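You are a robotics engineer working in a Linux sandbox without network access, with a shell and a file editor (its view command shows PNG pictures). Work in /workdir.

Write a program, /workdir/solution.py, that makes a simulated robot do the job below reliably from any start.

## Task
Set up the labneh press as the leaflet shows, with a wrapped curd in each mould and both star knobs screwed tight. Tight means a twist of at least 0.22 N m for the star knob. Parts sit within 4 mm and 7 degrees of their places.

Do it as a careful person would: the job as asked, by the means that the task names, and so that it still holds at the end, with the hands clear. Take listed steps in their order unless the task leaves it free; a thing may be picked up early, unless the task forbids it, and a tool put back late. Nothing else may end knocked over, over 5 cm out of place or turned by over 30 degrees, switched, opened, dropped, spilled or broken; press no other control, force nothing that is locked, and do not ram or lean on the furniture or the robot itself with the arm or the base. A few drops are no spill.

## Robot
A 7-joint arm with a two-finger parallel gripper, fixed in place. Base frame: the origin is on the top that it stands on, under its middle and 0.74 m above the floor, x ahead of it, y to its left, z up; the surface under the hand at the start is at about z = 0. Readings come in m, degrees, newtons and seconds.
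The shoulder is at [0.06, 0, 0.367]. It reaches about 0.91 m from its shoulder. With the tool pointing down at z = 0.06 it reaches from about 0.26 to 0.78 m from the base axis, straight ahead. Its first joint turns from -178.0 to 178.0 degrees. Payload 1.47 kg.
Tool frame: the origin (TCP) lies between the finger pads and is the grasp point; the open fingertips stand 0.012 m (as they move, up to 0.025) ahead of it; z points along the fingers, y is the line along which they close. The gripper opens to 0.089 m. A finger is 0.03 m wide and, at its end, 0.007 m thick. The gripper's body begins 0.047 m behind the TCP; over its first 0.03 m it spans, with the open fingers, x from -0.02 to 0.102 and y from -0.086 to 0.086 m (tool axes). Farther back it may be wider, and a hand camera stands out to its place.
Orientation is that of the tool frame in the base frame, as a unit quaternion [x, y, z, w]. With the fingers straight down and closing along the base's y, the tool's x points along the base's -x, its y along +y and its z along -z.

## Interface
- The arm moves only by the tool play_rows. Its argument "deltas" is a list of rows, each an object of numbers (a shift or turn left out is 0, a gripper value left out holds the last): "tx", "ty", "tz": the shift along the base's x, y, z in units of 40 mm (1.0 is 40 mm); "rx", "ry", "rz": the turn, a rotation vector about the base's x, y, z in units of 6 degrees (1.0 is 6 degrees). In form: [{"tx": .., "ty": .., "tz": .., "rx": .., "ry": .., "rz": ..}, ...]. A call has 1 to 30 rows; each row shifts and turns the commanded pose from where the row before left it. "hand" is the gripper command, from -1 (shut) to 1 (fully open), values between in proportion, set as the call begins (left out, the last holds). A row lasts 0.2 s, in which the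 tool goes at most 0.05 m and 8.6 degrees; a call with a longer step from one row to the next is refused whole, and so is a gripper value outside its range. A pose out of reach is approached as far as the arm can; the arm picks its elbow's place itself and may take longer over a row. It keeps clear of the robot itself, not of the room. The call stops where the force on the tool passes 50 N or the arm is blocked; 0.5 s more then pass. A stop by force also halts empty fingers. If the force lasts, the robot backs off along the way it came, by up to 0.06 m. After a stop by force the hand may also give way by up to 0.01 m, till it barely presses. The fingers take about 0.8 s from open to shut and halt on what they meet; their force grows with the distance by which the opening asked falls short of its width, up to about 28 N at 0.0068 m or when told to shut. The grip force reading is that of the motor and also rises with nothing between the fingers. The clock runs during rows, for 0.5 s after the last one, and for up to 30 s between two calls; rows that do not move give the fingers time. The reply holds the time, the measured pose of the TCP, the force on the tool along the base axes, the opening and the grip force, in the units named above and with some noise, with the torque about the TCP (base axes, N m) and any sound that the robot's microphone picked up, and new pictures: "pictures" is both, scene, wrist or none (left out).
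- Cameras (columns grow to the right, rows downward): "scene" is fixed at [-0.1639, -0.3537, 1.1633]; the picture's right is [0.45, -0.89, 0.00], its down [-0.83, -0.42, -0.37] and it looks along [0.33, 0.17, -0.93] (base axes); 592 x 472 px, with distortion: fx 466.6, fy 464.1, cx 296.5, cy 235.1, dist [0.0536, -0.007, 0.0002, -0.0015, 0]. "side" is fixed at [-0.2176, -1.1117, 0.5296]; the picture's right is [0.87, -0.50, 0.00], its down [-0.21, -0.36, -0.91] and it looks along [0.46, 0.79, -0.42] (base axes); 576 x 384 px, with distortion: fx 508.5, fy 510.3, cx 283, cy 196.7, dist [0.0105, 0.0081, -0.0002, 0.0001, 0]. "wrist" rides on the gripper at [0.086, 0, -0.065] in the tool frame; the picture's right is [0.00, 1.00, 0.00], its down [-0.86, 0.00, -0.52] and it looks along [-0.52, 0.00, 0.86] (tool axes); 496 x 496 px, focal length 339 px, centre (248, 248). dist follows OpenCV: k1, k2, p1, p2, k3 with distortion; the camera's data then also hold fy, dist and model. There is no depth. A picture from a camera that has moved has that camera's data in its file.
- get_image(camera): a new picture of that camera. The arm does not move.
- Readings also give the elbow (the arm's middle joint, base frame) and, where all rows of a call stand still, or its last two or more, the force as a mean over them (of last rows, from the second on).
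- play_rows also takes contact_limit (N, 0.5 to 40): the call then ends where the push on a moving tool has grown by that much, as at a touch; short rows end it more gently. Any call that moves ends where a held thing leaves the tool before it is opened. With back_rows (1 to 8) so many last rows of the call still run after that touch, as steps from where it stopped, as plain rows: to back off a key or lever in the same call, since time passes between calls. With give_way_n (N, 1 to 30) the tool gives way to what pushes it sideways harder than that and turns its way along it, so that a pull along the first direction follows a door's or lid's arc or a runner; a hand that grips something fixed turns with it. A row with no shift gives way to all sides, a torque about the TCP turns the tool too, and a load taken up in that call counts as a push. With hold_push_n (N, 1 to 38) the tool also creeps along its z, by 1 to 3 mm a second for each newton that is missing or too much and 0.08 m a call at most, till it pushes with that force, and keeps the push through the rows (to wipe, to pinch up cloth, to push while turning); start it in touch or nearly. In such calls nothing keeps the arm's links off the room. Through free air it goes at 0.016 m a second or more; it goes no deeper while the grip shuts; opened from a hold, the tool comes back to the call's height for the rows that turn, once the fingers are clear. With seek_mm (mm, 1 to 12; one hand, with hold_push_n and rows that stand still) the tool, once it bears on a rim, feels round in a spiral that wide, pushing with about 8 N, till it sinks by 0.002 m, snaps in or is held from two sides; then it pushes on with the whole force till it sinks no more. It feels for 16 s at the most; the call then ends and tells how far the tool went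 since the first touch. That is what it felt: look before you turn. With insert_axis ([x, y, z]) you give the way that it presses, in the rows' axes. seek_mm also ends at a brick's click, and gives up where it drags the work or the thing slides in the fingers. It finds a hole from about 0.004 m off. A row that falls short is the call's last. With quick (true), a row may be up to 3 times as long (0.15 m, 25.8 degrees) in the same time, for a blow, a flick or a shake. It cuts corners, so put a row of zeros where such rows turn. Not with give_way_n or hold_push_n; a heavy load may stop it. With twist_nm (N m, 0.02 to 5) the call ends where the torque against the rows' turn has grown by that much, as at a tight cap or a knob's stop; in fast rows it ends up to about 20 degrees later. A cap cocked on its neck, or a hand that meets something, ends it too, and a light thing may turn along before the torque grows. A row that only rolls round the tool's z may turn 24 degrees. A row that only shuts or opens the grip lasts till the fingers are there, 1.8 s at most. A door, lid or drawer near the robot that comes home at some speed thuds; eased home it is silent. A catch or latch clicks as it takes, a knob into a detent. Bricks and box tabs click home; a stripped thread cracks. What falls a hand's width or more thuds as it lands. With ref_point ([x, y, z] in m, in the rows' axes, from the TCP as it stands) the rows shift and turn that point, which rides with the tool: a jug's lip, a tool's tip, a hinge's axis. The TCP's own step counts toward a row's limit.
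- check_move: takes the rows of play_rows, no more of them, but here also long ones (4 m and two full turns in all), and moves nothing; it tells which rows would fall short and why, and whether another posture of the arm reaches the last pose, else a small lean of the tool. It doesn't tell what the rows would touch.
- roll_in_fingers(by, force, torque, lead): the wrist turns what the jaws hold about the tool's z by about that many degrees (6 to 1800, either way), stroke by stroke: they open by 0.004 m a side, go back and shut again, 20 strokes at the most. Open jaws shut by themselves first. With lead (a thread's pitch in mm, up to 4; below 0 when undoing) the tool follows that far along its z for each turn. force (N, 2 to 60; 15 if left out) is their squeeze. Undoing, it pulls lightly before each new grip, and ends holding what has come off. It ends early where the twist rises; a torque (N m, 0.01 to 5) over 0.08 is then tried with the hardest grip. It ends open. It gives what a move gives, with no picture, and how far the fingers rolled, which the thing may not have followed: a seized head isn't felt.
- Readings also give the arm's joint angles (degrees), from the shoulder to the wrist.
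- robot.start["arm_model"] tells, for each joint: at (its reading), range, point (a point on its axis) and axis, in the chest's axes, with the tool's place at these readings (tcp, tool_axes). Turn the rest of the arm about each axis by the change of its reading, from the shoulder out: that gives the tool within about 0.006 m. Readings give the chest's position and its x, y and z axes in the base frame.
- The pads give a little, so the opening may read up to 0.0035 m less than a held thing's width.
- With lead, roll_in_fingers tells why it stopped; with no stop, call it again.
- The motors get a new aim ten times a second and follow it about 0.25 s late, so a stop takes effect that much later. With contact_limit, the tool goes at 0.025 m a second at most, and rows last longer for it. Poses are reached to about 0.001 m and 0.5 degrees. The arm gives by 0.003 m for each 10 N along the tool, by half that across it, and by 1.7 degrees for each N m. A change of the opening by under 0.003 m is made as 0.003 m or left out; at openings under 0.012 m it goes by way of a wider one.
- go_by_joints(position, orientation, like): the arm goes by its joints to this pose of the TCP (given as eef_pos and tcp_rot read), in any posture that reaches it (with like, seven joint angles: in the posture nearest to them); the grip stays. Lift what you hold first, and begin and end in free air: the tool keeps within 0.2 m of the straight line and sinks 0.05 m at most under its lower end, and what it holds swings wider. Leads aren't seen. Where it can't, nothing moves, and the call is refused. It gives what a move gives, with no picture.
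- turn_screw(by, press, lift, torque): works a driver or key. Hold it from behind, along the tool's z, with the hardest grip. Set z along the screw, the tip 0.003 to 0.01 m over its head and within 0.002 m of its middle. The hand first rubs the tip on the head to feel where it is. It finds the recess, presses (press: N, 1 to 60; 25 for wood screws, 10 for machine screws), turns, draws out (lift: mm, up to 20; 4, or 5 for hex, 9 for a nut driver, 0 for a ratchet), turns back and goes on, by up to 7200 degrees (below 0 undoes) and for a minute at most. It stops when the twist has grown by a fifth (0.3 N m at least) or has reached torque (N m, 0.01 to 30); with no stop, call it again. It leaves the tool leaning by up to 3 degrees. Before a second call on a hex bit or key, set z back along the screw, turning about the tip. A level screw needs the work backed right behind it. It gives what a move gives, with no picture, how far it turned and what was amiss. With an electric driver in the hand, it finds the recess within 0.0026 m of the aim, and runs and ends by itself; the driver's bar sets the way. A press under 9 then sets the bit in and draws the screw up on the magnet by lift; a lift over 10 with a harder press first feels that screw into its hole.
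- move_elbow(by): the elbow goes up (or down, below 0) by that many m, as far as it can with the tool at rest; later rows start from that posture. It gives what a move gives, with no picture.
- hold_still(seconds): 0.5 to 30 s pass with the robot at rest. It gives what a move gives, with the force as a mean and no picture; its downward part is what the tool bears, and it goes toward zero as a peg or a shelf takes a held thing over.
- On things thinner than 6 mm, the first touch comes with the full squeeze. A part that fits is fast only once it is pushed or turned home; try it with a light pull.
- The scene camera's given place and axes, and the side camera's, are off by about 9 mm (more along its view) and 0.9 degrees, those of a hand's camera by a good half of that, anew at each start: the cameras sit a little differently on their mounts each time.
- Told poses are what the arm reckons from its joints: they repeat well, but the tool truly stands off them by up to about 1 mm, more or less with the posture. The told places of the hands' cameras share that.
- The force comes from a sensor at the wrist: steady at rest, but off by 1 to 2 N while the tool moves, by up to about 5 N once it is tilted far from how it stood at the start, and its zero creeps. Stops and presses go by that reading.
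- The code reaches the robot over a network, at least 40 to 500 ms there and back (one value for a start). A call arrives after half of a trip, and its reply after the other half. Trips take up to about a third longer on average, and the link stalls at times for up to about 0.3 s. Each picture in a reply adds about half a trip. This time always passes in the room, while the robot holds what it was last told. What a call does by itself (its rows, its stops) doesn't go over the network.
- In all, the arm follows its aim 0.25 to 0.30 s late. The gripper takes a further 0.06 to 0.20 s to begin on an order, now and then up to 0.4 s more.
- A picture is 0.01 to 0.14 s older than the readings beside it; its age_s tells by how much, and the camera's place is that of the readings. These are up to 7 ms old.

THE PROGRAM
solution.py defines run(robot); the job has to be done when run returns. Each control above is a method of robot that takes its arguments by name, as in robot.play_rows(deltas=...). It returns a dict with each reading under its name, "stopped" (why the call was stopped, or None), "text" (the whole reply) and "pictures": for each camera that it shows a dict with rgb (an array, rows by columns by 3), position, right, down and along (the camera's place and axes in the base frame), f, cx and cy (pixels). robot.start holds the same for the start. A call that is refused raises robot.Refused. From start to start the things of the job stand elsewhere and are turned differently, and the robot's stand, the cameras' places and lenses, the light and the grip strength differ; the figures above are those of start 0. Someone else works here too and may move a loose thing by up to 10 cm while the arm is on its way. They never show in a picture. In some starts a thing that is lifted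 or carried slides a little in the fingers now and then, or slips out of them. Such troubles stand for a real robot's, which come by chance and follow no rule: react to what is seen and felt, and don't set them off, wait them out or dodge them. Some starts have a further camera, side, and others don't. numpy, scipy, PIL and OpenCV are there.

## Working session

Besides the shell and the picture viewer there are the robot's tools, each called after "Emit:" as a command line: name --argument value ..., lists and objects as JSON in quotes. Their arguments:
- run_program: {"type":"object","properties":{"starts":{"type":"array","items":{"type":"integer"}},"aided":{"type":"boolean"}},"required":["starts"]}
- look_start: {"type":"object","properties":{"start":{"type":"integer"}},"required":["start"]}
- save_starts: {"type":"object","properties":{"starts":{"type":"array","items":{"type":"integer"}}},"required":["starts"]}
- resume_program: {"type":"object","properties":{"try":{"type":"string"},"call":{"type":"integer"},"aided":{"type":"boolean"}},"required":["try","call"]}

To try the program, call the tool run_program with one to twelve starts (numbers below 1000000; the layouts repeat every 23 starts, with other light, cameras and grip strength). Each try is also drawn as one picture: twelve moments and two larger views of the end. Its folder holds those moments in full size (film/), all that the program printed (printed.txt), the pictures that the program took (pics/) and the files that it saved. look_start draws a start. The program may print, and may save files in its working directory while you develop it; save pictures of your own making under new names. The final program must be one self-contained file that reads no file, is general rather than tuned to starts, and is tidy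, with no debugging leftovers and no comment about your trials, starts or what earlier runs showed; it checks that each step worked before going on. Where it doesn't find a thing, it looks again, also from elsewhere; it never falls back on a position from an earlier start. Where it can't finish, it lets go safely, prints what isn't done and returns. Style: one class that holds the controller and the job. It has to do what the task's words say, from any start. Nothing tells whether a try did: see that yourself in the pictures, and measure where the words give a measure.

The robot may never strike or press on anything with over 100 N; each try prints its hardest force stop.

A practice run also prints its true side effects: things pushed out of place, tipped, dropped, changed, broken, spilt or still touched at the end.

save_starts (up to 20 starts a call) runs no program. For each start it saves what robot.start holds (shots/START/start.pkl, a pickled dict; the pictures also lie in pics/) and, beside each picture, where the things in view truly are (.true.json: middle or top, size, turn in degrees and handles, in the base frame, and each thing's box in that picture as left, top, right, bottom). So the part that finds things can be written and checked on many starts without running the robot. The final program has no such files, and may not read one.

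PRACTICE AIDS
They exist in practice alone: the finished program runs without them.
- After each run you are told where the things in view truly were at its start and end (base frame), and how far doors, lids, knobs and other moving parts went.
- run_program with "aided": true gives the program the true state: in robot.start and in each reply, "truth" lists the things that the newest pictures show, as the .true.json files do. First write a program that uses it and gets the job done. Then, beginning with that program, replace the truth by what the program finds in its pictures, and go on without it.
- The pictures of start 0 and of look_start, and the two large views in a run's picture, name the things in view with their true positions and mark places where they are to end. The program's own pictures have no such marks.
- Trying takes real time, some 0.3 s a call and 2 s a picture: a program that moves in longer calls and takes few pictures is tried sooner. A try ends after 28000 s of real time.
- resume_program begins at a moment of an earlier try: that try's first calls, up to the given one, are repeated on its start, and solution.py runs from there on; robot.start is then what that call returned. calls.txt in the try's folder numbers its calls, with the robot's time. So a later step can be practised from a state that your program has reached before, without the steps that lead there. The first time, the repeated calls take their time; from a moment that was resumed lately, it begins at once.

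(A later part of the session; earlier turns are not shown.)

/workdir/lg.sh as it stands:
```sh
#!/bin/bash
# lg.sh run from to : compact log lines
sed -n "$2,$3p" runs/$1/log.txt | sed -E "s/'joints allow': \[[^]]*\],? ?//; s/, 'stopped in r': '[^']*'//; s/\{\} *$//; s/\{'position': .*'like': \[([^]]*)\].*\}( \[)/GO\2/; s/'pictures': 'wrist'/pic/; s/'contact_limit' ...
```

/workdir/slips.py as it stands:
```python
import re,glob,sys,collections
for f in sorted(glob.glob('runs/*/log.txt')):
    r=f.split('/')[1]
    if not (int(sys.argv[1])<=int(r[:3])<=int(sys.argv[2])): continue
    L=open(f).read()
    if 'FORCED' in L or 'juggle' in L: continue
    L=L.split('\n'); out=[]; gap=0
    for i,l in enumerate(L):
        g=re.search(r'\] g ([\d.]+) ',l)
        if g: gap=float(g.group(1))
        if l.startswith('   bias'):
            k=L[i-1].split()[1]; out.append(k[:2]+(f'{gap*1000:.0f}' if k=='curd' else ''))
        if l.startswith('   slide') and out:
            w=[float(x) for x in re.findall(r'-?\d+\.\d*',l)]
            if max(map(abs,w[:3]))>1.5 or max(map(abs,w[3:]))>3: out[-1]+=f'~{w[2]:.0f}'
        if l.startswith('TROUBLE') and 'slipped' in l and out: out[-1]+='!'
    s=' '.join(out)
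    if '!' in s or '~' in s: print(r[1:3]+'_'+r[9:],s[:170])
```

Emit:
run_program --starts '[183,184,187,188,189,190,191,192,193,195,198,199]' --aided true

```text
start 183: the program ran to its end; ended at 1704 s after 800 calls; force stops 0; side effects: none; picture: runs/036_start183/film.png
truly, at the start (base frame, m): press base middle [0.198, -0.416, 0.072], turned -98.0 degrees; whey tray middle [0.427, -0.21, 0.01], turned -156.0 degrees; press bar middle [0.248, 0.093, 0.009], turned -115.0 degrees; cheese mould middle [0.311, 0.296, 0.028], turned -97.0 degrees; wrapped curd middle [0.35, -0.708, 0.02], turned -129.0 degrees; wooden plunger middle [0.41, 0.18, 0.017], turned -96.0 degrees; thrust collar middle [0.342, -0.365, 0.005], turned 98.0 degrees; cheese mould middle [0.175, -0.097, 0.028], turned -79.0 degrees; wrapped curd middle [0.444, -0.365, 0.02], turned -175.0 degrees; wooden plunger middle [0.374, -0.046, 0.017], turned -83.0 degrees; thrust collar middle [0.46, -0.475, 0.005], turned -19.0 degrees; star knob middle [0.246, -0.599, 0.011], turned -47.0 degrees; star knob middle [0.257, -0.752, 0.011], turned -14.0 degrees; press leaflet middle [0.552, 0.153, 0.133], turned -91.0 degrees; slate board middle [0.35, -0.515, 0.004], turned -90.0 degrees
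truly, at the end (base frame, m): press base middle [0.197, -0.415, 0.072], turned -98.0 degrees; whey tray middle [0.198, -0.416, 0.034], turned 83.0 degrees; press bar middle [0.198, -0.415, 0.115], turned 82.0 degrees; cheese mould middle [0.204, -0.378, 0.056], turned 151.0 degrees; wrapped curd middle [0.195, -0.453, 0.052], turned -124.0 degrees; wooden plunger middle [0.194, -0.454, 0.089], turned 130.0 degrees; thrust collar middle [0.211, -0.317, 0.129], turned 73.0 degrees; cheese mould middle [0.193, -0.454, 0.056], turned -132.0 degrees; wrapped curd middle [0.205, -0.379, 0.052], turned 163.0 degrees; wooden plunger middle [0.203, -0.379, 0.089], turned -150.0 degrees; thrust collar middle [0.184, -0.515, 0.129], turned -56.0 degrees; star knob middle [0.184, -0.515, 0.145], turned 128.0 degrees; star knob middle [0.211, -0.316, 0.145], turned -166.0 degrees; slate board middle [0.35, -0.515, 0.004], turned -90.0 degrees

start 184: the program ran to its end; ended at 1458 s after 663 calls; force stops 0; side effects: none; picture: runs/036_start184/film.png
truly, at the start (base frame, m): press base middle [0.124, -0.417, 0.072], turned -26.0 degrees; whey tray middle [0.382, 0.026, 0.01], turned 95.0 degrees; press bar middle [0.3, 0.07, 0.009], turned -90.0 degrees; cheese mould middle [0.192, 0.231, 0.028], turned 39.0 degrees; wrapped curd middle [0.196, -0.626, 0.02], turned 66.0 degrees; wooden plunger middle [0.183, -0.192, 0.017], turned 58.0 degrees; thrust collar middle [0.416, -0.339, 0.005], turned 146.0 degrees; cheese mould middle [0.21, 0.003, 0.028], turned -119.0 degrees; wrapped curd middle [0.313, -0.303, 0.02], turned -175.0 degrees; wooden plunger middle [0.396, 0.181, 0.017], turned 67.0 degrees; thrust collar middle [0.415,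 -0.398, 0.005], turned -118.0 degrees; star knob middle [0.06, -0.574, 0.011], turned 77.0 degrees; star knob middle [0.437, -0.689, 0.011], turned -144.0 degrees; slate board middle [0.35, -0.515, 0.004], turned -90.0 degrees
truly, at the end (base frame, m): press base middle [0.124, -0.416, 0.072], turned -26.0 degrees; whey tray middle [0.125, -0.416, 0.034], turned 153.0 degrees; press bar middle [0.125, -0.416, 0.115], turned 153.0 degrees; cheese mould middle [0.159, -0.434, 0.056], turned -62.0 degrees; wrapped curd middle [0.091, -0.401, 0.052], turned 57.0 degrees; wooden plunger middle [0.092, -0.401, 0.089], turned 32.0 degrees; thrust collar middle [0.035, -0.372, 0.129], turned 91.0 degrees; cheese mould middle [0.091, -0.4, 0.056], turned 44.0 degrees; wrapped curd middle [0.159, -0.435, 0.052], turned 161.0 degrees; wooden plunger middle [0.158, -0.434, 0.089], turned -32.0 degrees; thrust collar middle [0.214, -0.461, 0.129], turned -115.0 degrees; star knob middle [0.214, -0.461, 0.145], turned -134.0 degrees; star knob middle [0.035, -0.372, 0.145], turned 28.0 degrees; slate board middle [0.35, -0.515, 0.004], turned -90.0 degrees

start 187: the program ran to its end; ended at 1858 s after 780 calls; force stops 0; side effects: none; picture: runs/036_start187/film.png
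truly, at the start (base frame, m): press base middle [0.231, 0.098, 0.072], turned -68.0 degrees; whey tray middle [0.509, 0.025, 0.01], turned -56.0 degrees; press bar middle [0.618, 0.433, 0.009], turned 38.0 degrees; cheese mould middle [0.756, 0.311, 0.028], turned -26.0 degrees; wrapped curd middle [0.419, -0.282, 0.02], turned -102.0 degrees; wooden plunger middle [0.584, 0.216, 0.017], turned -45.0 degrees; thrust collar middle [0.412, -0.18, 0.005], turned -128.0 degrees; cheese mould middle [0.477, 0.23, 0.028], turned 115.0 degrees; wrapped curd middle [0.242, -0.236, 0.025], turned 47.0 degrees; wooden plunger middle [0.702, 0.179, 0.017], turned -56.0 degrees; thrust collar middle [0.357, -0.249, 0.005], turned -72.0 degrees; star knob middle [0.45, -0.104, 0.011], turned 26.0 degrees; star knob middle [0.007, -0.194, 0.011], turned -91.0 degrees
truly, at the end (base frame, m): press base middle [0.229, 0.098, 0.072], turned -67.0 degrees; whey tray middle [0.229, 0.098, 0.034], turned 113.0 degrees; press bar middle [0.229, 0.097, 0.115], turned 112.0 degrees; cheese mould middle [0.215, 0.133, 0.056], turned 11.0 degrees; wrapped curd middle [0.215, 0.133, 0.052], turned -3.0 degrees; wooden plunger middle [0.214, 0.133, 0.089], turned -22.0 degrees; thrust collar middle [0.19, 0.189, 0.129], turned -47.0 degrees; cheese mould middle [0.244, 0.063, 0.056], turned 62.0 degrees; wrapped curd middle [0.244, 0.065, 0.052], turned 86.0 degrees; wooden plunger middle [0.244, 0.063, 0.089], turned -49.0 degrees; thrust collar middle [0.267, 0.005, 0.129], turned -19.0 degrees; star knob middle [0.267, 0.005, 0.145], turned 151.0 degrees; star knob middle [0.19, 0.19, 0.145], turned -9.0 degrees; slate board middle [0.213, -0.178, 0.004], turned -126.0 degrees

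start 188: the program ran to its end; ended at 1475 s after 626 calls; force stops 0; side effects: none; picture: runs/036_start188/film.png
truly, at the start (base frame, m): press base middle [0.134, -0.311, 0.072], turned 159.0 degrees; whey tray middle [0.517, -0.147, 0.01], turned 13.0 degrees; press bar middle [0.3, 0.186, 0.009], turned -89.0 degrees; cheese mould middle [0.163, 0.351, 0.028], turned -13.0 degrees; wrapped curd middle [0.367, -0.207, 0.02], turned 91.0 degrees; wooden plunger middle [0.204, -0.145, 0.017], turned 103.0 degrees; thrust collar middle [0.311, -0.549, 0.005], turned 150.0 degrees; cheese mould middle [0.214, 0.085, 0.028], turned -18.0 degrees; wrapped curd middle [0.343, -0.475, 0.028], turned -121.0 degrees; wooden plunger middle [0.322, -0.013, 0.017], turned 96.0 degrees; thrust collar middle [0.54, -0.415, 0.005], turned 148.0 degrees; star knob middle [0.448, -0.329, 0.011], turned -25.0 degrees; star knob middle [0.214, -0.632, 0.011], turned 18.0 degrees; press leaflet middle [0.521, 0.25, 0.133], turned -92.0 degrees
truly, at the end (base frame, m): press base middle [0.134, -0.31, 0.072], turned 159.0 degrees; whey tray middle [0.134, -0.31, 0.034], turned -21.0 degrees; press bar middle [0.134, -0.311, 0.116], turned 159.0 degrees; cheese mould middle [0.099, -0.298, 0.056], turned -154.0 degrees; wrapped curd middle [0.169, -0.326, 0.052], turned 69.0 degrees; wooden plunger middle [0.099, -0.299, 0.089], turned 67.0 degrees; thrust collar middle [0.227, -0.346, 0.13], turned 145.0 degrees; cheese mould middle [0.169, -0.325, 0.056], turned -114.0 degrees; wrapped curd middle [0.097, -0.298, 0.052], turned -140.0 degrees; wooden plunger middle [0.169, -0.326, 0.089], turned 30.0 degrees; thrust collar middle [0.041,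 -0.274, 0.129], turned 97.0 degrees; star knob middle [0.227, -0.346, 0.146], turned 140.0 degrees; star knob middle [0.041, -0.274, 0.145], turned -14.0 degrees; slate board middle [0.356, -0.408, 0.004], turned -83.0 degrees

start 189: the program ran to its end; ended at 1506 s after 668 calls; force stops 0; side effects: none; picture: runs/036_start189/film.png
truly, at the start (base frame, m): press base middle [0.066, -0.285, 0.072], turned 172.0 degrees; whey tray middle [0.336, -0.103, 0.01], turned 156.0 degrees; press bar middle [0.253, 0.12, 0.009], turned -92.0 degrees; cheese mould middle [0.183, 0.339, 0.028], turned -79.0 degrees; wrapped curd middle [0.154, -0.62, 0.02], turned -92.0 degrees; wooden plunger middle [0.467, -0.34, 0.017], turned 43.0 degrees; thrust collar middle [0.248, -0.616, 0.005], turned -88.0 degrees; cheese mould middle [0.179, 0.055, 0.028], turned 113.0 degrees; wrapped curd middle [0.423, -0.478, 0.02], turned 131.0 degrees; wooden plunger middle [0.35, 0.153, 0.017], turned 0.0 degrees; thrust collar middle [0.135, -0.427, 0.005], turned 34.0 degrees; star knob middle [0.293, -0.316, 0.011], turned -131.0 degrees; star knob middle [0.038, -0.521, 0.011], turned 136.0 degrees; press leaflet middle [0.527, 0.199, 0.133], turned -89.0 degrees
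truly, at the end (base frame, m): press base middle [0.066, -0.284, 0.072], turned 172.0 degrees; whey tray middle [0.066, -0.285, 0.034], turned 172.0 degrees; press bar middle [0.066, -0.285, 0.115], turned 172.0 degrees; cheese mould middle [0.103, -0.29, 0.056], turned 158.0 degrees; wrapped curd middle [0.031, -0.281, 0.052], turned -112.0 degrees; wooden plunger middle [0.103, -0.291, 0.089], turned 4.0 degrees; thrust collar middle [-0.033, -0.271, 0.129], turned -128.0 degrees; cheese mould middle [0.029, -0.28, 0.056], turned 74.0 degrees; wrapped curd middle [0.102, -0.291, 0.052], turned 124.0 degrees; wooden plunger middle [0.029, -0.281, 0.089], turned -128.0 degrees; thrust collar middle [0.165, -0.298, 0.13], turned 38.0 degrees; star knob middle [0.165, -0.298, 0.146], turned -139.0 degrees; star knob middle [-0.033, -0.27, 0.145], turned 163.0 degrees

start 190: the program ran to its end; ended at 1737 s after 786 calls; force stops 0; side effects: none; picture: runs/036_start190/film.png
truly, at the start (base frame, m): press base middle [0.451, 0.022, 0.072], turned -8.0 degrees; whey tray middle [0.189, 0.273, 0.01], turned -82.0 degrees; press bar middle [0.289, 0.346, 0.009], turned -90.0 degrees; cheese mould middle [0.373, 0.516, 0.028], turned 100.0 degrees; wrapped curd middle [0.187, -0.235, 0.02], turned 13.0 degrees; wooden plunger middle [0.332, 0.166, 0.017], turned 156.0 degrees; thrust collar middle [0.514, -0.243, 0.005], turned -169.0 degrees; cheese mould middle [0.366, 0.325, 0.028], turned 75.0 degrees; wrapped curd middle [0.495, -0.159, 0.02], turned -171.0 degrees; wooden plunger middle [0.223, 0.481, 0.017], turned 55.0 degrees; thrust collar middle [0.201, -0.038, 0.005], turned -175.0 degrees; star knob middle [0.199,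 0.087, 0.011], turned 85.0 degrees; star knob middle [0.366, -0.406, 0.011], turned 169.0 degrees; press leaflet middle [0.553, 0.374, 0.133], turned -86.0 degrees
truly, at the end (base frame, m): press base middle [0.451, 0.022, 0.072], turned -8.0 degrees; whey tray middle [0.451, 0.021, 0.034], turned 172.0 degrees; press bar middle [0.451, 0.022, 0.115], turned 172.0 degrees; cheese mould middle [0.489, 0.015, 0.056], turned 78.0 degrees; wrapped curd middle [0.489, 0.014, 0.052], turned 83.0 degrees; wooden plunger middle [0.489, 0.016, 0.089], turned 133.0 degrees; thrust collar middle [0.55, 0.008, 0.129], turned -131.0 degrees; cheese mould middle [0.414, 0.026, 0.056], turned 36.0 degrees; wrapped curd middle [0.414, 0.028, 0.052], turned -150.0 degrees; wooden plunger middle [0.415, 0.026, 0.089], turned -11.0 degrees; thrust collar middle [0.352, 0.035, 0.129], turned -155.0 degrees; star knob middle [0.352, 0.035, 0.145], turned -86.0 degrees; star knob middle [0.55, 0.008, 0.145], turned 20.0 degrees; slate board middle [0.35, -0.215, 0.004], turned -90.0 degrees; press leaflet middle [0.553, 0.374, 0.133], turned -86.0 degrees

start 191: the program ran to its end; ended at 1434 s after 662 calls; force stops 0; side effects: none; picture: runs/036_start191/film.png
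truly, at the start (base frame, m): press base middle [0.554, -0.086, 0.072], turned -42.0 degrees; whey tray middle [0.453, 0.298, 0.01], turned -117.0 degrees; press bar middle [0.764, 0.272, 0.009], turned -127.0 degrees; cheese mould middle [0.754, 0.427, 0.028], turned -66.0 degrees; wrapped curd middle [0.13, -0.245, 0.02], turned 63.0 degrees; wooden plunger middle [0.551, 0.111, 0.017], turned 150.0 degrees; thrust collar middle [0.057, -0.224, 0.005], turned 52.0 degrees; cheese mould middle [0.636, 0.334, 0.028], turned -147.0 degrees; wrapped curd middle [0.313, 0.019, 0.02], turned -72.0 degrees; wooden plunger middle [0.65, -0.007, 0.017], turned 84.0 degrees; thrust collar middle [0.415, -0.329, 0.005], turned 25.0 degrees; star knob middle [0.202, -0.31, 0.011], turned 108.0 degrees; star knob middle [0.339, 0.093, 0.011], turned 142.0 degrees
truly, at the end (base frame, m): press base middle [0.554, -0.086, 0.072], turned -42.0 degrees; whey tray middle [0.554, -0.086, 0.034], turned 137.0 degrees; press bar middle [0.554, -0.086, 0.115], turned -42.0 degrees; cheese mould middle [0.582, -0.113, 0.056], turned -92.0 degrees; wrapped curd middle [0.526, -0.06, 0.052], turned 128.0 degrees; wooden plunger middle [0.582, -0.113, 0.089], turned 122.0 degrees; cheese mould middle [0.527, -0.06, 0.056], turned -168.0 degrees; wrapped curd middle [0.582, -0.114, 0.052], turned -98.0 degrees; wooden plunger middle [0.526, -0.06, 0.089], turned 102.0 degrees; thrust collar middle [0.627, -0.154, 0.129], turned 61.0 degrees; star knob middle [0.48, -0.018, 0.145], turned -146.0 degrees; star knob middle [0.627, -0.153, 0.145], turned -15.0 degrees; slate board middle [0.308, -0.187, 0.004], turned -135.0 degrees; press leaflet middle [0.889, 0.147, 0.133], turned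 -133.0 degrees

start 192: the program ran to its end; ended at 1480 s after 700 calls; force stops 0; side effects: none; picture: runs/036_start192/film.png
truly, at the start (base frame, m): press base middle [0.171, -0.251, 0.072], turned 2.0 degrees; whey tray middle [0.398, -0.093, 0.01], turned -89.0 degrees; press bar middle [0.313, 0.108, 0.009], turned -88.0 degrees; cheese mould middle [0.224, 0.374, 0.028], turned 134.0 degrees; wrapped curd middle [0.329, -0.578, 0.02], turned -27.0 degrees; wooden plunger middle [0.26, -0.116, 0.017], turned 68.0 degrees; thrust collar middle [0.105, -0.55, 0.005], turned 146.0 degrees; cheese mould middle [0.171, 0.245, 0.028], turned -125.0 degrees; wrapped curd middle [0.35, -0.24, 0.02], turned -8.0 degrees; wooden plunger middle [0.209, 0.082, 0.017], turned -72.0 degrees; thrust collar middle [0.464, -0.449, 0.005], turned -71.0 degrees; star knob middle [0.179, -0.456, 0.011], turned 111.0 degrees; star knob middle [0.266, -0.395, 0.011], turned -11.0 degrees; slate board middle [0.35, -0.415, 0.004], turned -90.0 degrees
truly, at the end (base frame, m): press base middle [0.171, -0.25, 0.072], turned 1.0 degrees; whey tray middle [0.171, -0.25, 0.034], turned 1.0 degrees; press bar middle [0.171, -0.249, 0.115], turned -179.0 degrees; cheese mould middle [0.133, -0.251, 0.056], turned 30.0 degrees; wrapped curd middle [0.133, -0.249, 0.052], turned -24.0 degrees; wooden plunger middle [0.134, -0.251, 0.089], turned 27.0 degrees; cheese mould middle [0.209, -0.25, 0.056], turned 147.0 degrees; wrapped curd middle [0.208, -0.251, 0.052], turned -36.0 degrees; wooden plunger middle [0.209, -0.25, 0.089], turned 110.0 degrees; thrust collar middle [0.071, -0.251, 0.13], turned -114.0 degrees; star knob middle [0.071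, -0.252, 0.146], turned 144.0 degrees; star knob middle [0.271, -0.247, 0.145], turned -12.0 degrees; slate board middle [0.35, -0.415, 0.004], turned -90.0 degrees

start 193: the program ran to its end; ended at 1391 s after 594 calls; force stops 0; side effects: none; picture: runs/036_start193/film.png
truly, at the start (base frame, m): press base middle [0.244, 0.15, 0.072], turned -63.0 degrees; whey tray middle [0.483, 0.249, 0.01], turned -103.0 degrees; press bar middle [0.794, 0.345, 0.009], turned -127.0 degrees; cheese mould middle [0.642, 0.365, 0.028], turned -132.0 degrees; wrapped curd middle [0.393, -0.239, 0.02], turned 108.0 degrees; wooden plunger middle [0.831, 0.259, 0.017], turned 74.0 degrees; thrust collar middle [0.256, -0.206, 0.005], turned 63.0 degrees; cheese mould middle [0.612, 0.459, 0.028], turned -125.0 degrees; wrapped curd middle [0.636, -0.026, 0.02], turned 125.0 degrees; wooden plunger middle [0.697, 0.028, 0.017], turned -66.0 degrees; thrust collar middle [0.353, -0.021, 0.005], turned 107.0 degrees; star knob middle [0.517, -0.115, 0.011], turned -149.0 degrees; star knob middle [0.188, -0.079, 0.011], turned 152.0 degrees; slate board middle [0.378, -0.117, 0.004], turned -135.0 degrees
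truly, at the end (base frame, m): press base middle [0.244, 0.15, 0.072], turned -62.0 degrees; whey tray middle [0.244, 0.15, 0.034], turned -62.0 degrees; press bar middle [0.244, 0.15, 0.115], turned 118.0 degrees; cheese mould middle [0.263, 0.117, 0.056], turned -104.0 degrees; wrapped curd middle [0.227, 0.185, 0.052], turned -164.0 degrees; wooden plunger middle [0.227, 0.183, 0.089], turned 101.0 degrees; thrust collar middle [0.198, 0.238, 0.129], turned 165.0 degrees; cheese mould middle [0.227, 0.184, 0.056], turned -97.0 degrees; wrapped curd middle [0.262, 0.118, 0.052], turned 152.0 degrees; wooden plunger middle [0.263, 0.118, 0.089], turned -9.0 degrees; thrust collar middle [0.29, 0.061, 0.129], turned 149.0 degrees; star knob middle [0.29, 0.061, 0.145], turned 14.0 degrees; star knob middle [0.198, 0.239, 0.145], turned 52.0 degrees

start 195: the program ran to its end; ended at 1273 s after 600 calls; force stops 0; side effects: none; picture: runs/036_start195/film.png
truly, at the start (base frame, m): press base middle [0.365, 0.118, 0.072], turned 82.0 degrees; whey tray middle [0.159, 0.385, 0.01], turned -86.0 degrees; press bar middle [0.25, 0.463, 0.009], turned -87.0 degrees; cheese mould middle [0.189, 0.668, 0.028], turned 68.0 degrees; wrapped curd middle [0.169, 0.056, 0.02], turned 93.0 degrees; wooden plunger middle [0.387, 0.44, 0.017], turned 108.0 degrees; thrust collar middle [0.233, -0.27, 0.005], turned 171.0 degrees; cheese mould middle [0.355, 0.33, 0.028], turned -17.0 degrees; wrapped curd middle [0.162, -0.099, 0.02], turned -9.0 degrees; wooden plunger middle [0.372, 0.614, 0.017], turned 87.0 degrees; thrust collar middle [0.102, -0.158, 0.005], turned -163.0 degrees; star knob middle [0.565, -0.134, 0.011], turned 41.0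 degrees; star knob middle [0.4, -0.263, 0.011], turned -41.0 degrees; press leaflet middle [0.556, 0.533, 0.133], turned -90.0 degrees
truly, at the end (base frame, m): press base middle [0.364, 0.118, 0.072], turned 81.0 degrees; whey tray middle [0.364, 0.118, 0.034], turned -98.0 degrees; press bar middle [0.364, 0.117, 0.115], turned -99.0 degrees; cheese mould middle [0.37, 0.157, 0.056], turned 15.0 degrees; wooden plunger middle [0.369, 0.157, 0.089], turned 70.0 degrees; thrust collar middle [0.349, 0.019, 0.13], turned -123.0 degrees; cheese mould middle [0.358, 0.081, 0.056], turned -25.0 degrees; wooden plunger middle [0.359, 0.081, 0.089], turned 49.0 degrees; star knob middle [0.35, 0.019, 0.146], turned 111.0 degrees; star knob middle [0.379, 0.217, 0.145], turned 54.0 degrees; press leaflet middle [0.556, 0.533, 0.133], turned -90.0 degrees; slate board middle [0.35, -0.115, 0.004], turned -90.0 degrees

start 198: the program ran to its end; ended at 1370 s after 606 calls; force stops 0; side effects: none; picture: runs/036_start198/film.png
truly, at the start (base frame, m): press base middle [0.51, -0.153, 0.072], turned 59.0 degrees; whey tray middle [0.413, 0.161, 0.01], turned -115.0 degrees; press bar middle [0.586, 0.13, 0.009], turned -141.0 degrees; cheese mould middle [0.572, 0.406, 0.028], turned -138.0 degrees; wrapped curd middle [0.214, 0.05, 0.02], turned 2.0 degrees; wooden plunger middle [0.7, 0.136, 0.017], turned -41.0 degrees; thrust collar middle [0.173, -0.106, 0.005], turned -1.0 degrees; cheese mould middle [0.55, 0.308, 0.028], turned 73.0 degrees; wrapped curd middle [0.329, -0.345, 0.02], turned -67.0 degrees; wooden plunger middle [0.75, 0.257, 0.017], turned -136.0 degrees; thrust collar middle [0.048, -0.351, 0.005], turned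 92.0 degrees; star knob middle [0.122, -0.146, 0.011], turned -147.0 degrees; star knob middle [0.02, -0.224, 0.011], turned -2.0 degrees
truly, at the end (base frame, m): press base middle [0.51, -0.153, 0.072], turned 59.0 degrees; whey tray middle [0.509, -0.153, 0.034], turned -121.0 degrees; press bar middle [0.509, -0.153, 0.116], turned -121.0 degrees; cheese mould middle [0.529, -0.121, 0.056], turned -170.0 degrees; wrapped curd middle [0.528, -0.123, 0.052], turned -134.0 degrees; wooden plunger middle [0.49, -0.185, 0.089], turned -87.0 degrees; thrust collar middle [0.561, -0.067, 0.129], turned 11.0 degrees; cheese mould middle [0.49, -0.186, 0.056], turned 57.0 degrees; wrapped curd middle [0.488, -0.186, 0.052], turned -23.0 degrees; wooden plunger middle [0.529, -0.122, 0.089], turned -166.0 degrees; thrust collar middle [0.458, -0.238, 0.13], turned 151.0 degrees; star knob middle [0.458, -0.238, 0.146], turned 54.0 degrees; star knob middle [0.561, -0.067, 0.145], turned 102.0 degrees; press leaflet middle [0.849, 0.062, 0.133], turned -138.0 degrees

start 199: the program ran to its end; ended at 1445 s after 617 calls; force stops 0; side effects: none; picture: runs/036_start199/film.png
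truly, at the start (base frame, m): press base middle [0.216, -0.418, 0.072], turned -89.0 degrees; whey tray middle [0.197, -0.139, 0.01], turned 21.0 degrees; press bar middle [0.3, 0.07, 0.009], turned -90.0 degrees; cheese mould middle [0.199, 0.155, 0.028], turned -52.0 degrees; wrapped curd middle [0.37, -0.356, 0.02], turned -136.0 degrees; wooden plunger middle [0.356, -0.01, 0.017], turned -1.0 degrees; thrust collar middle [0.155, -0.647, 0.005], turned -151.0 degrees; cheese mould middle [0.383, 0.149, 0.028], turned 106.0 degrees; wrapped curd middle [0.084, -0.518, 0.02], turned -48.0 degrees; wooden plunger middle [0.428, -0.224, 0.017], turned 37.0 degrees; thrust collar middle [0.278, -0.778, 0.005], turned 122.0 degrees; star knob middle [0.201, -0.744, 0.011], turned -136.0 degrees; star knob middle [0.312, -0.648, 0.011], turned -47.0 degrees; slate board middle [0.35, -0.515, 0.004], turned -90.0 degrees
truly, at the end (base frame, m): press base middle [0.216, -0.418, 0.072], turned -89.0 degrees; whey tray middle [0.215, -0.418, 0.034], turned -89.0 degrees; press bar middle [0.215, -0.419, 0.115], turned 91.0 degrees; cheese mould middle [0.215, -0.381, 0.056], turned -142.0 degrees; wrapped curd middle [0.215, -0.381, 0.052], turned -166.0 degrees; wooden plunger middle [0.215, -0.382, 0.089], turned -83.0 degrees; thrust collar middle [0.214, -0.319, 0.129], turned -136.0 degrees; cheese mould middle [0.216, -0.456, 0.056], turned 17.0 degrees; wrapped curd middle [0.215, -0.457, 0.052], turned -33.0 degrees; wooden plunger middle [0.216, -0.456, 0.089], turned -7.0 degrees; thrust collar middle [0.217, -0.518, 0.129], turned 151.0 degrees; star knob middle [0.215, -0.318, 0.145], turned 91.0 degrees; star knob middle [0.217, -0.518, 0.145],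 turned 149.0 degrees; slate board middle [0.35, -0.515, 0.004], turned -90.0 degrees
```

```bash
cd /workdir; for r in 183 184 187 188 189 190 191 192 193 195 198 199; do echo "--- $r: $(cat runs/036_start$r/printed.txt | head -3)"; grep -h '^TROUBLE' runs/036_start$r/log.txt | cut -c9-100 | tr '\n' ';'; echo; done; python3 slips.py 36 36; grep -h 'roll' runs/036_start184/log.txt | tail -8 | cut -c1-420
```

```text
--- 183: 
the fingers do not get down to the mould;the fingers do not get down to the mould;the fingers do not get down to the mould;the plunger is not in the fingers;
--- 184: 
the tray hangs from the fingertips;
--- 187: 

--- 188: 
the curd is not where it was;
--- 189: 

--- 190: 
the tray hangs from the fingertips;the tray hangs from the fingertips;the tray has slipped from the fingers;the knob is out of reach;
--- 191: 
the mould has slipped from the fingers;the knob has slipped from the fingers;
--- 192: 
the bar has slipped from the fingers;the bar has slipped from the fingers;
--- 193: 

--- 195: 
the fingers do not get down to the mould;
--- 198: 

--- 199: 
the mould is not where it was;
36_183 tr mo mo~-2 mo cu45 cu45 cu45 pl pl pl ba co co kn kn kn
36_184 tr~12 tr mo mo mo~5 cu46 cu45~2 pl pl ba co co kn kn kn
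36_189 tr mo mo~-2 mo cu45 cu46 pl pl ba co co~-2 kn kn
36_190 tr~13 tr~11 tr! tr mo mo cu45 cu44 pl pl ba co co co kn kn kn
36_191 tr mo mo mo! mo cu46~4 cu45 pl pl~2 ba ba~6 co co kn kn! kn kn
36_192 tr mo mo cu45 cu46 pl pl pl~3 ba! ba! ba ba co co kn kn
36_199 tr mo mo cu45 cu45 pl pl ba co co co~-2 kn kn kn
  #585 t1253 roll0 {'by': 180, 'force': 25, 'torque': 0.34, 'lead': 1.25} [0.0346, -0.3722, 0.1686] F [0.2, -0.5, 0.1] g 0.0532 0.1 q [-48, -2, -47, 148, -2, 33, 70] {'fingers roll': 180.0, 'strokes': 2}
  #593 t1273 roll0 {'by': 180, 'force': 25, 'torque': 0.34, 'lead': 1.25} [0.0348, -0.3721, 0.1676] F [0.8, 0.2, 0.1] g 0.0532 0.1 q [-46, -2, -48, 148, -2, 33, 69] {'fingers roll': 180.0, 'strokes': 2}
  #601 t1293 roll0 {'by': 180, 'force': 25, 'torque': 0.34, 'lead': 1.25} [0.0351, -0.3719, 0.1671] F [0.8, -0.1, 0.3] g 0.0532 0.0 q [-47, -2, -47, 148, -2, 32, 69] {'fingers roll': 180.0, 'strokes': 2}
  #609 t1313 roll0 {'by': 180, 'force': 25, 'torque': 0.34, 'lead': 1.25} [0.0354, -0.3721, 0.1674] F [0.8, -0.8, 0.1] g 0.0532 0.0 q [-48, -2, -46, 148, -2, 33, 70] {'fingers roll': 180.0, 'strokes': 2}
  #625 t1350 roll0 {'by': 180, 'force': 25, 'torque': 0.34, 'lead': 1.25} [0.0351, -0.3716, 0.1669] F [1.0, -0.6, 0.1] g 0.0535 0.0 q [-42, -2, -52, 149, -3, 32, 70] {'fingers roll': 180.0, 'strokes': 2}
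  #633 t1378 roll0 {'by': 180, 'force': 25, 'torque': 0.34, 'lead': 1.25} [0.0348, -0.372, 0.1651] F [1.0, -0.4, -0.1] g 0.0524 0.1 q [-41, -1, -53, 148, -2, 32, -17] {'stopped': 'the twist at the wrist rose to the torque asked for', 'fingers roll': 133.0, 'strokes': 3}
  #647 t1413 roll0 {'by': 180, 'force': 25, 'torque': 0.34, 'lead': 1.25} [0.2136, -0.4609, 0.1653] F [1.0, -0.2, 0.2] g 0.0524 0.1 q [-61, 17, -10, 124, 5, 39, -106] {'stopped': 'the twist at the wrist rose to the torque asked for', 'fingers roll': 30.0, 'strokes': 2}
  #660 t1452 roll0 {'by': 180, 'force': 25, 'torque': 0.34, 'lead': 1.25} [0.0338, -0.3715, 0.1651] F [0.7, -0.2, -0.3] g 0.0524 0.0 q [-45, -1, -50, 148, -2, 32, -75] {'stopped': 'the twist at the wrist rose to the torque asked for', 'fingers roll': 1.0, 'strokes': 2}
```

View /workdir/runs/036_start192/film.png

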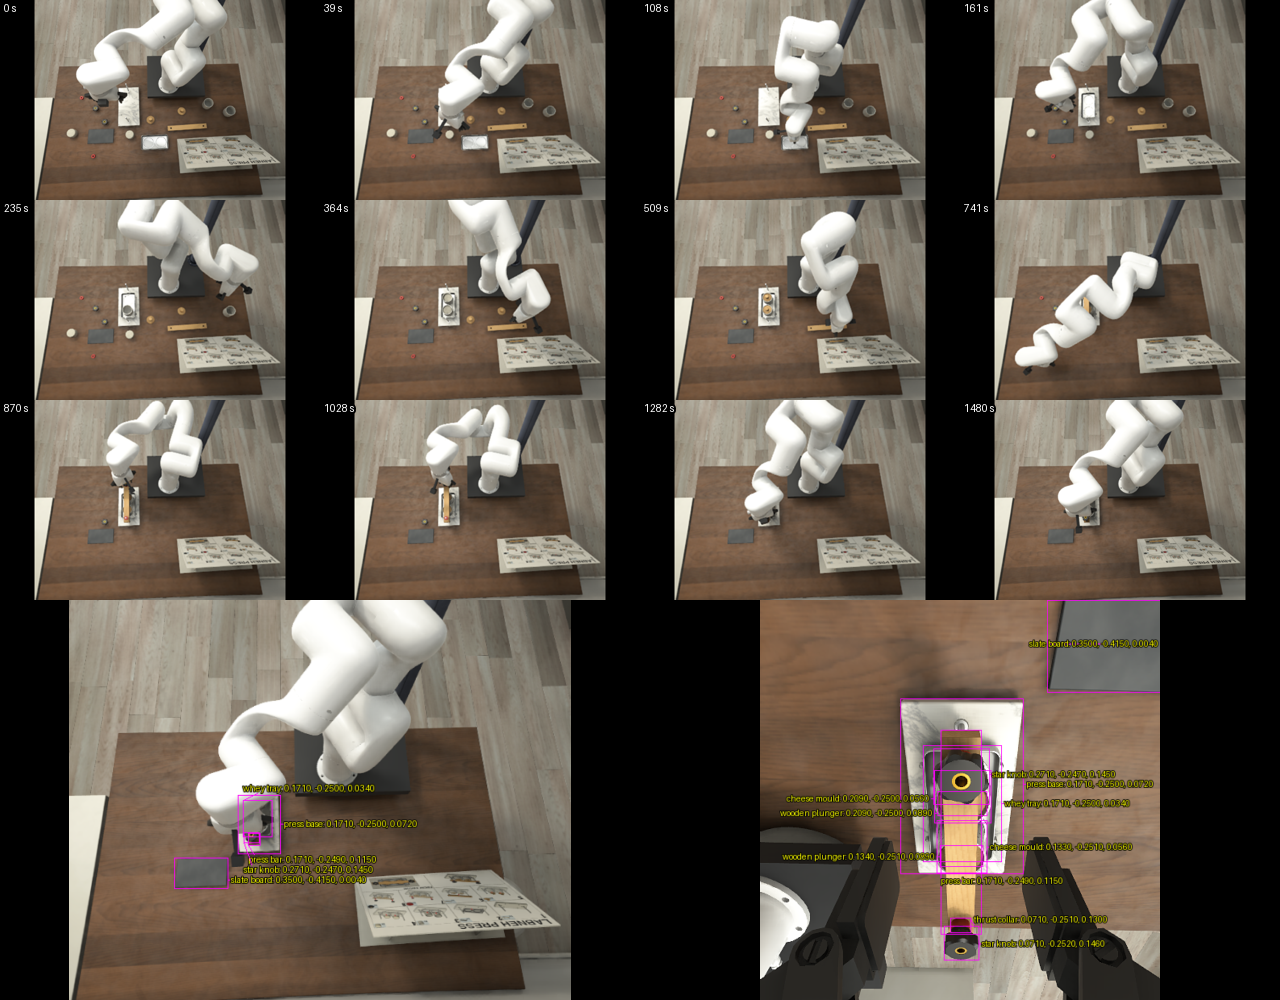

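```bash
cd /workdir && for r in 183 195; do n=$(grep -n 'TROUBLE the fingers do not' runs/036_start$r/log.txt | cut -d: -f1); for k in $n; do ./lg.sh 036_start$r $((k-7)) $((k+1)) 230; echo; done; done; k=$(grep -n 'TROUBLE the knob is out' runs/036_start190/log.txt | cut -d: -f1); ./lg.sh 036_start190 $((k-30)) $((k+2)) 200
```

```text
 #119 t244 play7 [0.1873 -0.0968 0.1128] F [0.0 -0.7 0.1] g 0.0695 0.2 q [-18 -25 -22 181 -28 36 168] 
 #120 t245 play1 {hand 0.75} [0.1874 -0.0969 0.1129] F [-0.1 -0.7 0.0] g 0.0778 0.1 q [-18 -25 -22 181 -28 36 168] 
 #121 t246 play1 {pic} [0.1874 -0.0969 0.1129] F [-0.2 -0.5 0.1] g 0.0778 0.0 q [-18 -25 -22 181 -28 36 168] 
view 29
hover mould [ 0.1761 -0.0971 0. ] yaw 0.0 tilt 0.0 q 0.86 err [ 1.1 -0.1 0. ] true tilt 0 yaw -79.0
 #122 t247 play4 [0.1858 -0.0975 0.1083] F [-0.3 -0.3 0.3] g 0.0778 0.1 q [-16 -24 -24 181 -31 34 170] 
 #123 t250 play14 {cl: 6} [0.1772 -0.0968 0.0638] F [-0.3 -0.7 0.3] g 0.0778 0.1 q [-48 -2 4 180 -40 13 176] {'out of reach': 'row 10 (row 10: joint 4 7 at its end (1 is at the shoulder); short by' }
TROUBLE the fingers do not get down to the mould
 truth [([0.203 -0.379 0.056] 0) ([0.175 -0.097 0.028] 0)] tool [ 0.1772 -0.0968 0.0638]

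 #161 t337 play27 [0.1876 -0.0937 0.113] F [-0.1 -0.5 0.1] g 0.0886 0.1 q [0 -31 -44 181 -49 42 170] 
 #162 t338 play1 {hand 0.75} [0.187 -0.0942 0.1129] F [-0.1 -0.5 0.1] g 0.0778 0.1 q [-1 -31 -44 181 -49 42 170] 
 #163 t339 play1 {pic} [0.187 -0.0943 0.1129] F [-0.2 -0.4 0.2] g 0.0778 0.0 q [-1 -31 -44 181 -49 42 170] 
view 36
hover mould [ 0.1757 -0.0969 0. ] yaw -0.1 tilt 0.0 q 0.92 err [0.7 0.1 0. ] true tilt 0 yaw -79.0
 #164 t340 play4 [0.187 -0.0943 0.1129] F [0.0 -0.3 0.1] g 0.0778 0.0 q [-1 -31 -44 181 -49 42 170] {'out of reach': "row 1 (row 1: the arm would meet the robot's body; short by 0.005 m an" }
 #165 t342 play15 {cl: 6} [0.1852 -0.0941 0.1017] F [-0.1 -0.4 0.2] g 0.0778 0.0 q [8 -29 -56 180 -58 41 175] {'out of reach': "row 3 (row 3: the arm would meet the robot's body; short by 0.003 m an" }
TROUBLE the fingers do not get down to the mould
 truth [([0.203 -0.379 0.056] 0) ([0.175 -0.097 0.028] 0)] tool [ 0.1852 -0.0941 0.1017]

 #208 t426 play27 [0.1876 -0.0935 0.113] F [0.1 -0.6 0.0] g 0.0886 0.1 q [0 -31 -44 181 -49 42 170] 
 #209 t427 play1 {hand 0.75} [0.1877 -0.0936 0.113] F [-0.1 -0.5 0.1] g 0.0778 0.1 q [0 -31 -44 181 -49 42 170] 
 #210 t428 play1 {pic} [0.1877 -0.0936 0.113] F [-0.1 -0.6 0.1] g 0.0778 0.0 q [0 -31 -44 181 -49 42 170] 
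view 43
hover mould [ 0.1759 -0.0972 0. ] yaw -0.1 tilt 0.0 q 0.88 err [ 0.9 -0.2 0. ] true tilt 0 yaw -79.0
 #211 t429 play4 [0.1877 -0.0936 0.113] F [-0.1 -0.5 0.0] g 0.0778 0.0 q [0 -31 -44 181 -49 42 170] {'out of reach': "row 1 (row 1: the arm would meet the robot's body; short by 0.005 m an" }
 #212 t431 play16 {cl: 6} [0.1852 -0.0946 0.1025] F [-0.3 -0.4 0.1] g 0.0778 0.1 q [8 -30 -57 180 -58 42 175] {'out of reach': "row 4 (row 4: the arm would meet the robot's body; short by 0.005 m an" }
TROUBLE the fingers do not get down to the mould
 truth [([0.203 -0.379 0.056] 0) ([0.175 -0.097 0.028] 0)] tool [ 0.1852 -0.0946 0.1025]

 #107 t208 play17 [0.1889 0.6703 0.1116] F [-0.3 0.4 -0.3] g 0.0696 0.1 q [78 58 2 65 -3 57 5] 
 #108 t210 play1 {hand 0.75} [0.1889 0.6703 0.1115] F [-0.2 0.3 -0.3] g 0.0775 0.1 q [78 58 2 65 -3 57 5] 
 #109 t210 play1 {pic} [0.1888 0.6703 0.1115] F [-0.2 0.3 -0.2] g 0.0775 0.1 q [78 58 2 65 -3 57 5] 
view 29
hover mould [0.1891 0.6671 0. ] yaw -0.0 tilt 0.0 q 0.93 err [ 0.1 -0.9 0. ] true tilt 0 yaw 68.0
 #110 t212 play4 [0.189 0.6674 0.1066] F [-0.3 0.6 0.1] g 0.0775 0.1 q [78 58 2 65 -2 57 5] 
 #111 t215 play14 {cl: 6} [0.1891 0.6683 0.0723] F [0.2 0.5 1.1] g 0.0775 0.1 q [77 62 3 65 -3 53 5] {'stopped': 'stopped in row 10: the force on the tool changed by as much as was ask'}
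TROUBLE the fingers do not get down to the mould
 truth [([0.124 0.689 0.028] 0) ([0.36 0.081 0.056] 0)] tool [0.1891 0.6683 0.0723]

 #406 t824 play1 {pic} [0.3517 0.0345 0.1929] F [1.0 0.1 -0.1] g 0.0217 27.6 q [58 -34 -56 160 -39 48 28] 
view 90
 supports 0.98 0.98 0.98
held collar [0.3513 0.0345 0.165 ] yaw 22.9 tilt 0.4 q 0.98 err [ 0.3 -0.5 0. ] true tilt 0 yaw -153.0
 slide [-0.19 -0.02 0.09] [-0. -0.42 0. ]
host base [ 0.4516 0.022 -0.0004] yaw 172.6 tilt 0.0 q 0.96 err [ 0.6 -0. 0.1] true tilt 0 yaw -8.0
 host change [ 0.73 0.42 -0.02] 0.96
 #407 t826 play4 [0.3527 0.0345 0.1767] F [0.8 0.5 0.2] g 0.0217 27.8 q [60 -30 -60 161 -40 43 28] 
 #408 t827 play4 [0.3527 0.0344 0.1767] F [0.9 0.3 0.0] g 0.0217 28.0 q [60 -30 -60 161 -40 43 28] 
 #409 t829 play4 [0.3529 0.0359 0.1757] F [1.0 0.5 -0.1] g 0.0217 27.8 q [60 -30 -59 161 -40 42 28] 
 #410 t830 play14 {cl: 5} [0.3532 0.0357 0.1706] F [0.9 0.5 -0.1] g 0.0217 28.1 q [61 -29 -60 161 -40 41 28] {'stopped': 'stopped in row 4: the force on the tool changed by as much as was aske'}
 contact [ 0.45 0.78 19.23]
 #411 t832 play4 [0.3534 0.0346 0.1688] F [0.8 0.4 0.1] g 0.0217 27.7 q [61 -28 -61 161 -39 41 28] 
 #412 t833 play4 [0.3526 0.0353 0.1666] F [1.1 0.3 0.0] g 0.0217 27.9 q [61 -28 -61 161 -39 40 28] 
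 #413 t835 play4 [0.3519 0.0347 0.1647] F [1.0 0.2 -0.5] g 0.0217 28.1 q [61 -27 -62 162 -40 39 27] 
 #414 t836 play4 [0.3532 0.0346 0.1626] F [0.9 0.3 -0.2] g 0.0217 27.7 q [62 -26 -62 162 -39 38 27] 
 #415 t838 play4 [0.3524 0.0352 0.1605] F [0.9 0.2 0.0] g 0.0217 28.4 q [62 -26 -62 162 -39 38 28] 
 #416 t840 play4 [0.3532 0.0347 0.1585] F [0.7 0.3 -0.5] g 0.0217 28.3 q [62 -25 -63 162 -39 37 27] 
 #417 t841 play4 [0.3531 0.0349 0.1578] F [0.3 1.2 1.8] g 0.0217 27.7 q [62 -25 -63 162 -40 37 27] 
 #418 t843 play4 [0.3528 0.0347 0.1532] F [0.6 0.2 -0.4] g 0.0217 27.8 q [64 -24 -64 162 -38 36 27] 
 #419 t844 play4 [0.3527 0.0347 0.1533] F [0.9 0.5 -0.3] g 0.0217 27.6 q [63 -24 -64 162 -39 35 28] 
 #420 t846 play4 [0.3528 0.0354 0.1508] F [1.1 -0.1 1.7] g 0.0217 28.2 q [64 -23 -65 162 -38 34 26] 
 stepped [ 0.05 0.48 -0.57] 1.8
 #421 t847 play1 {hand -0.23} [0.3524 0.0353 0.1505] F [0.8 0.3 -0.4] g 0.0335 0.0 q [64 -23 -65 162 -38 34 26] 
 #422 t849 play6 [0.353 0.0355 0.201] F [0.7 0.0 -0.3] g 0.0335 0.0 q [58 -35 -55 159 -38 50 28] 
 #423 t850 play1 {pic} [0.3529 0.0355 0.2009] F [1.0 0.1 -0.3] g 0.0335 0.1 q [58 -35 -55 159 -38 50 28] 
view 91
placed collar [0.3522 0.0349 0.1236] yaw 22.6 tilt 0.0 q 0.60 err [ 0.2 -0.1 -0.4] true tilt 0 yaw -155.0
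 placed change [-0.31 0.03 -0. ]
==== install knob state 423
TROUBLE the knob is out of reach
 truth [([0.199 0.087 0.011] 0) ([0.366 -0.406 0.011] 0)] tool [0.3529 0.0355 0.2009]
 #425 t853 play4 [0.3529 0.0355 0.2009] F [0.9 -0.1 -0.5] g 0.0335 0.1 q [58 -35 -55 159 -38 50 28] 
```

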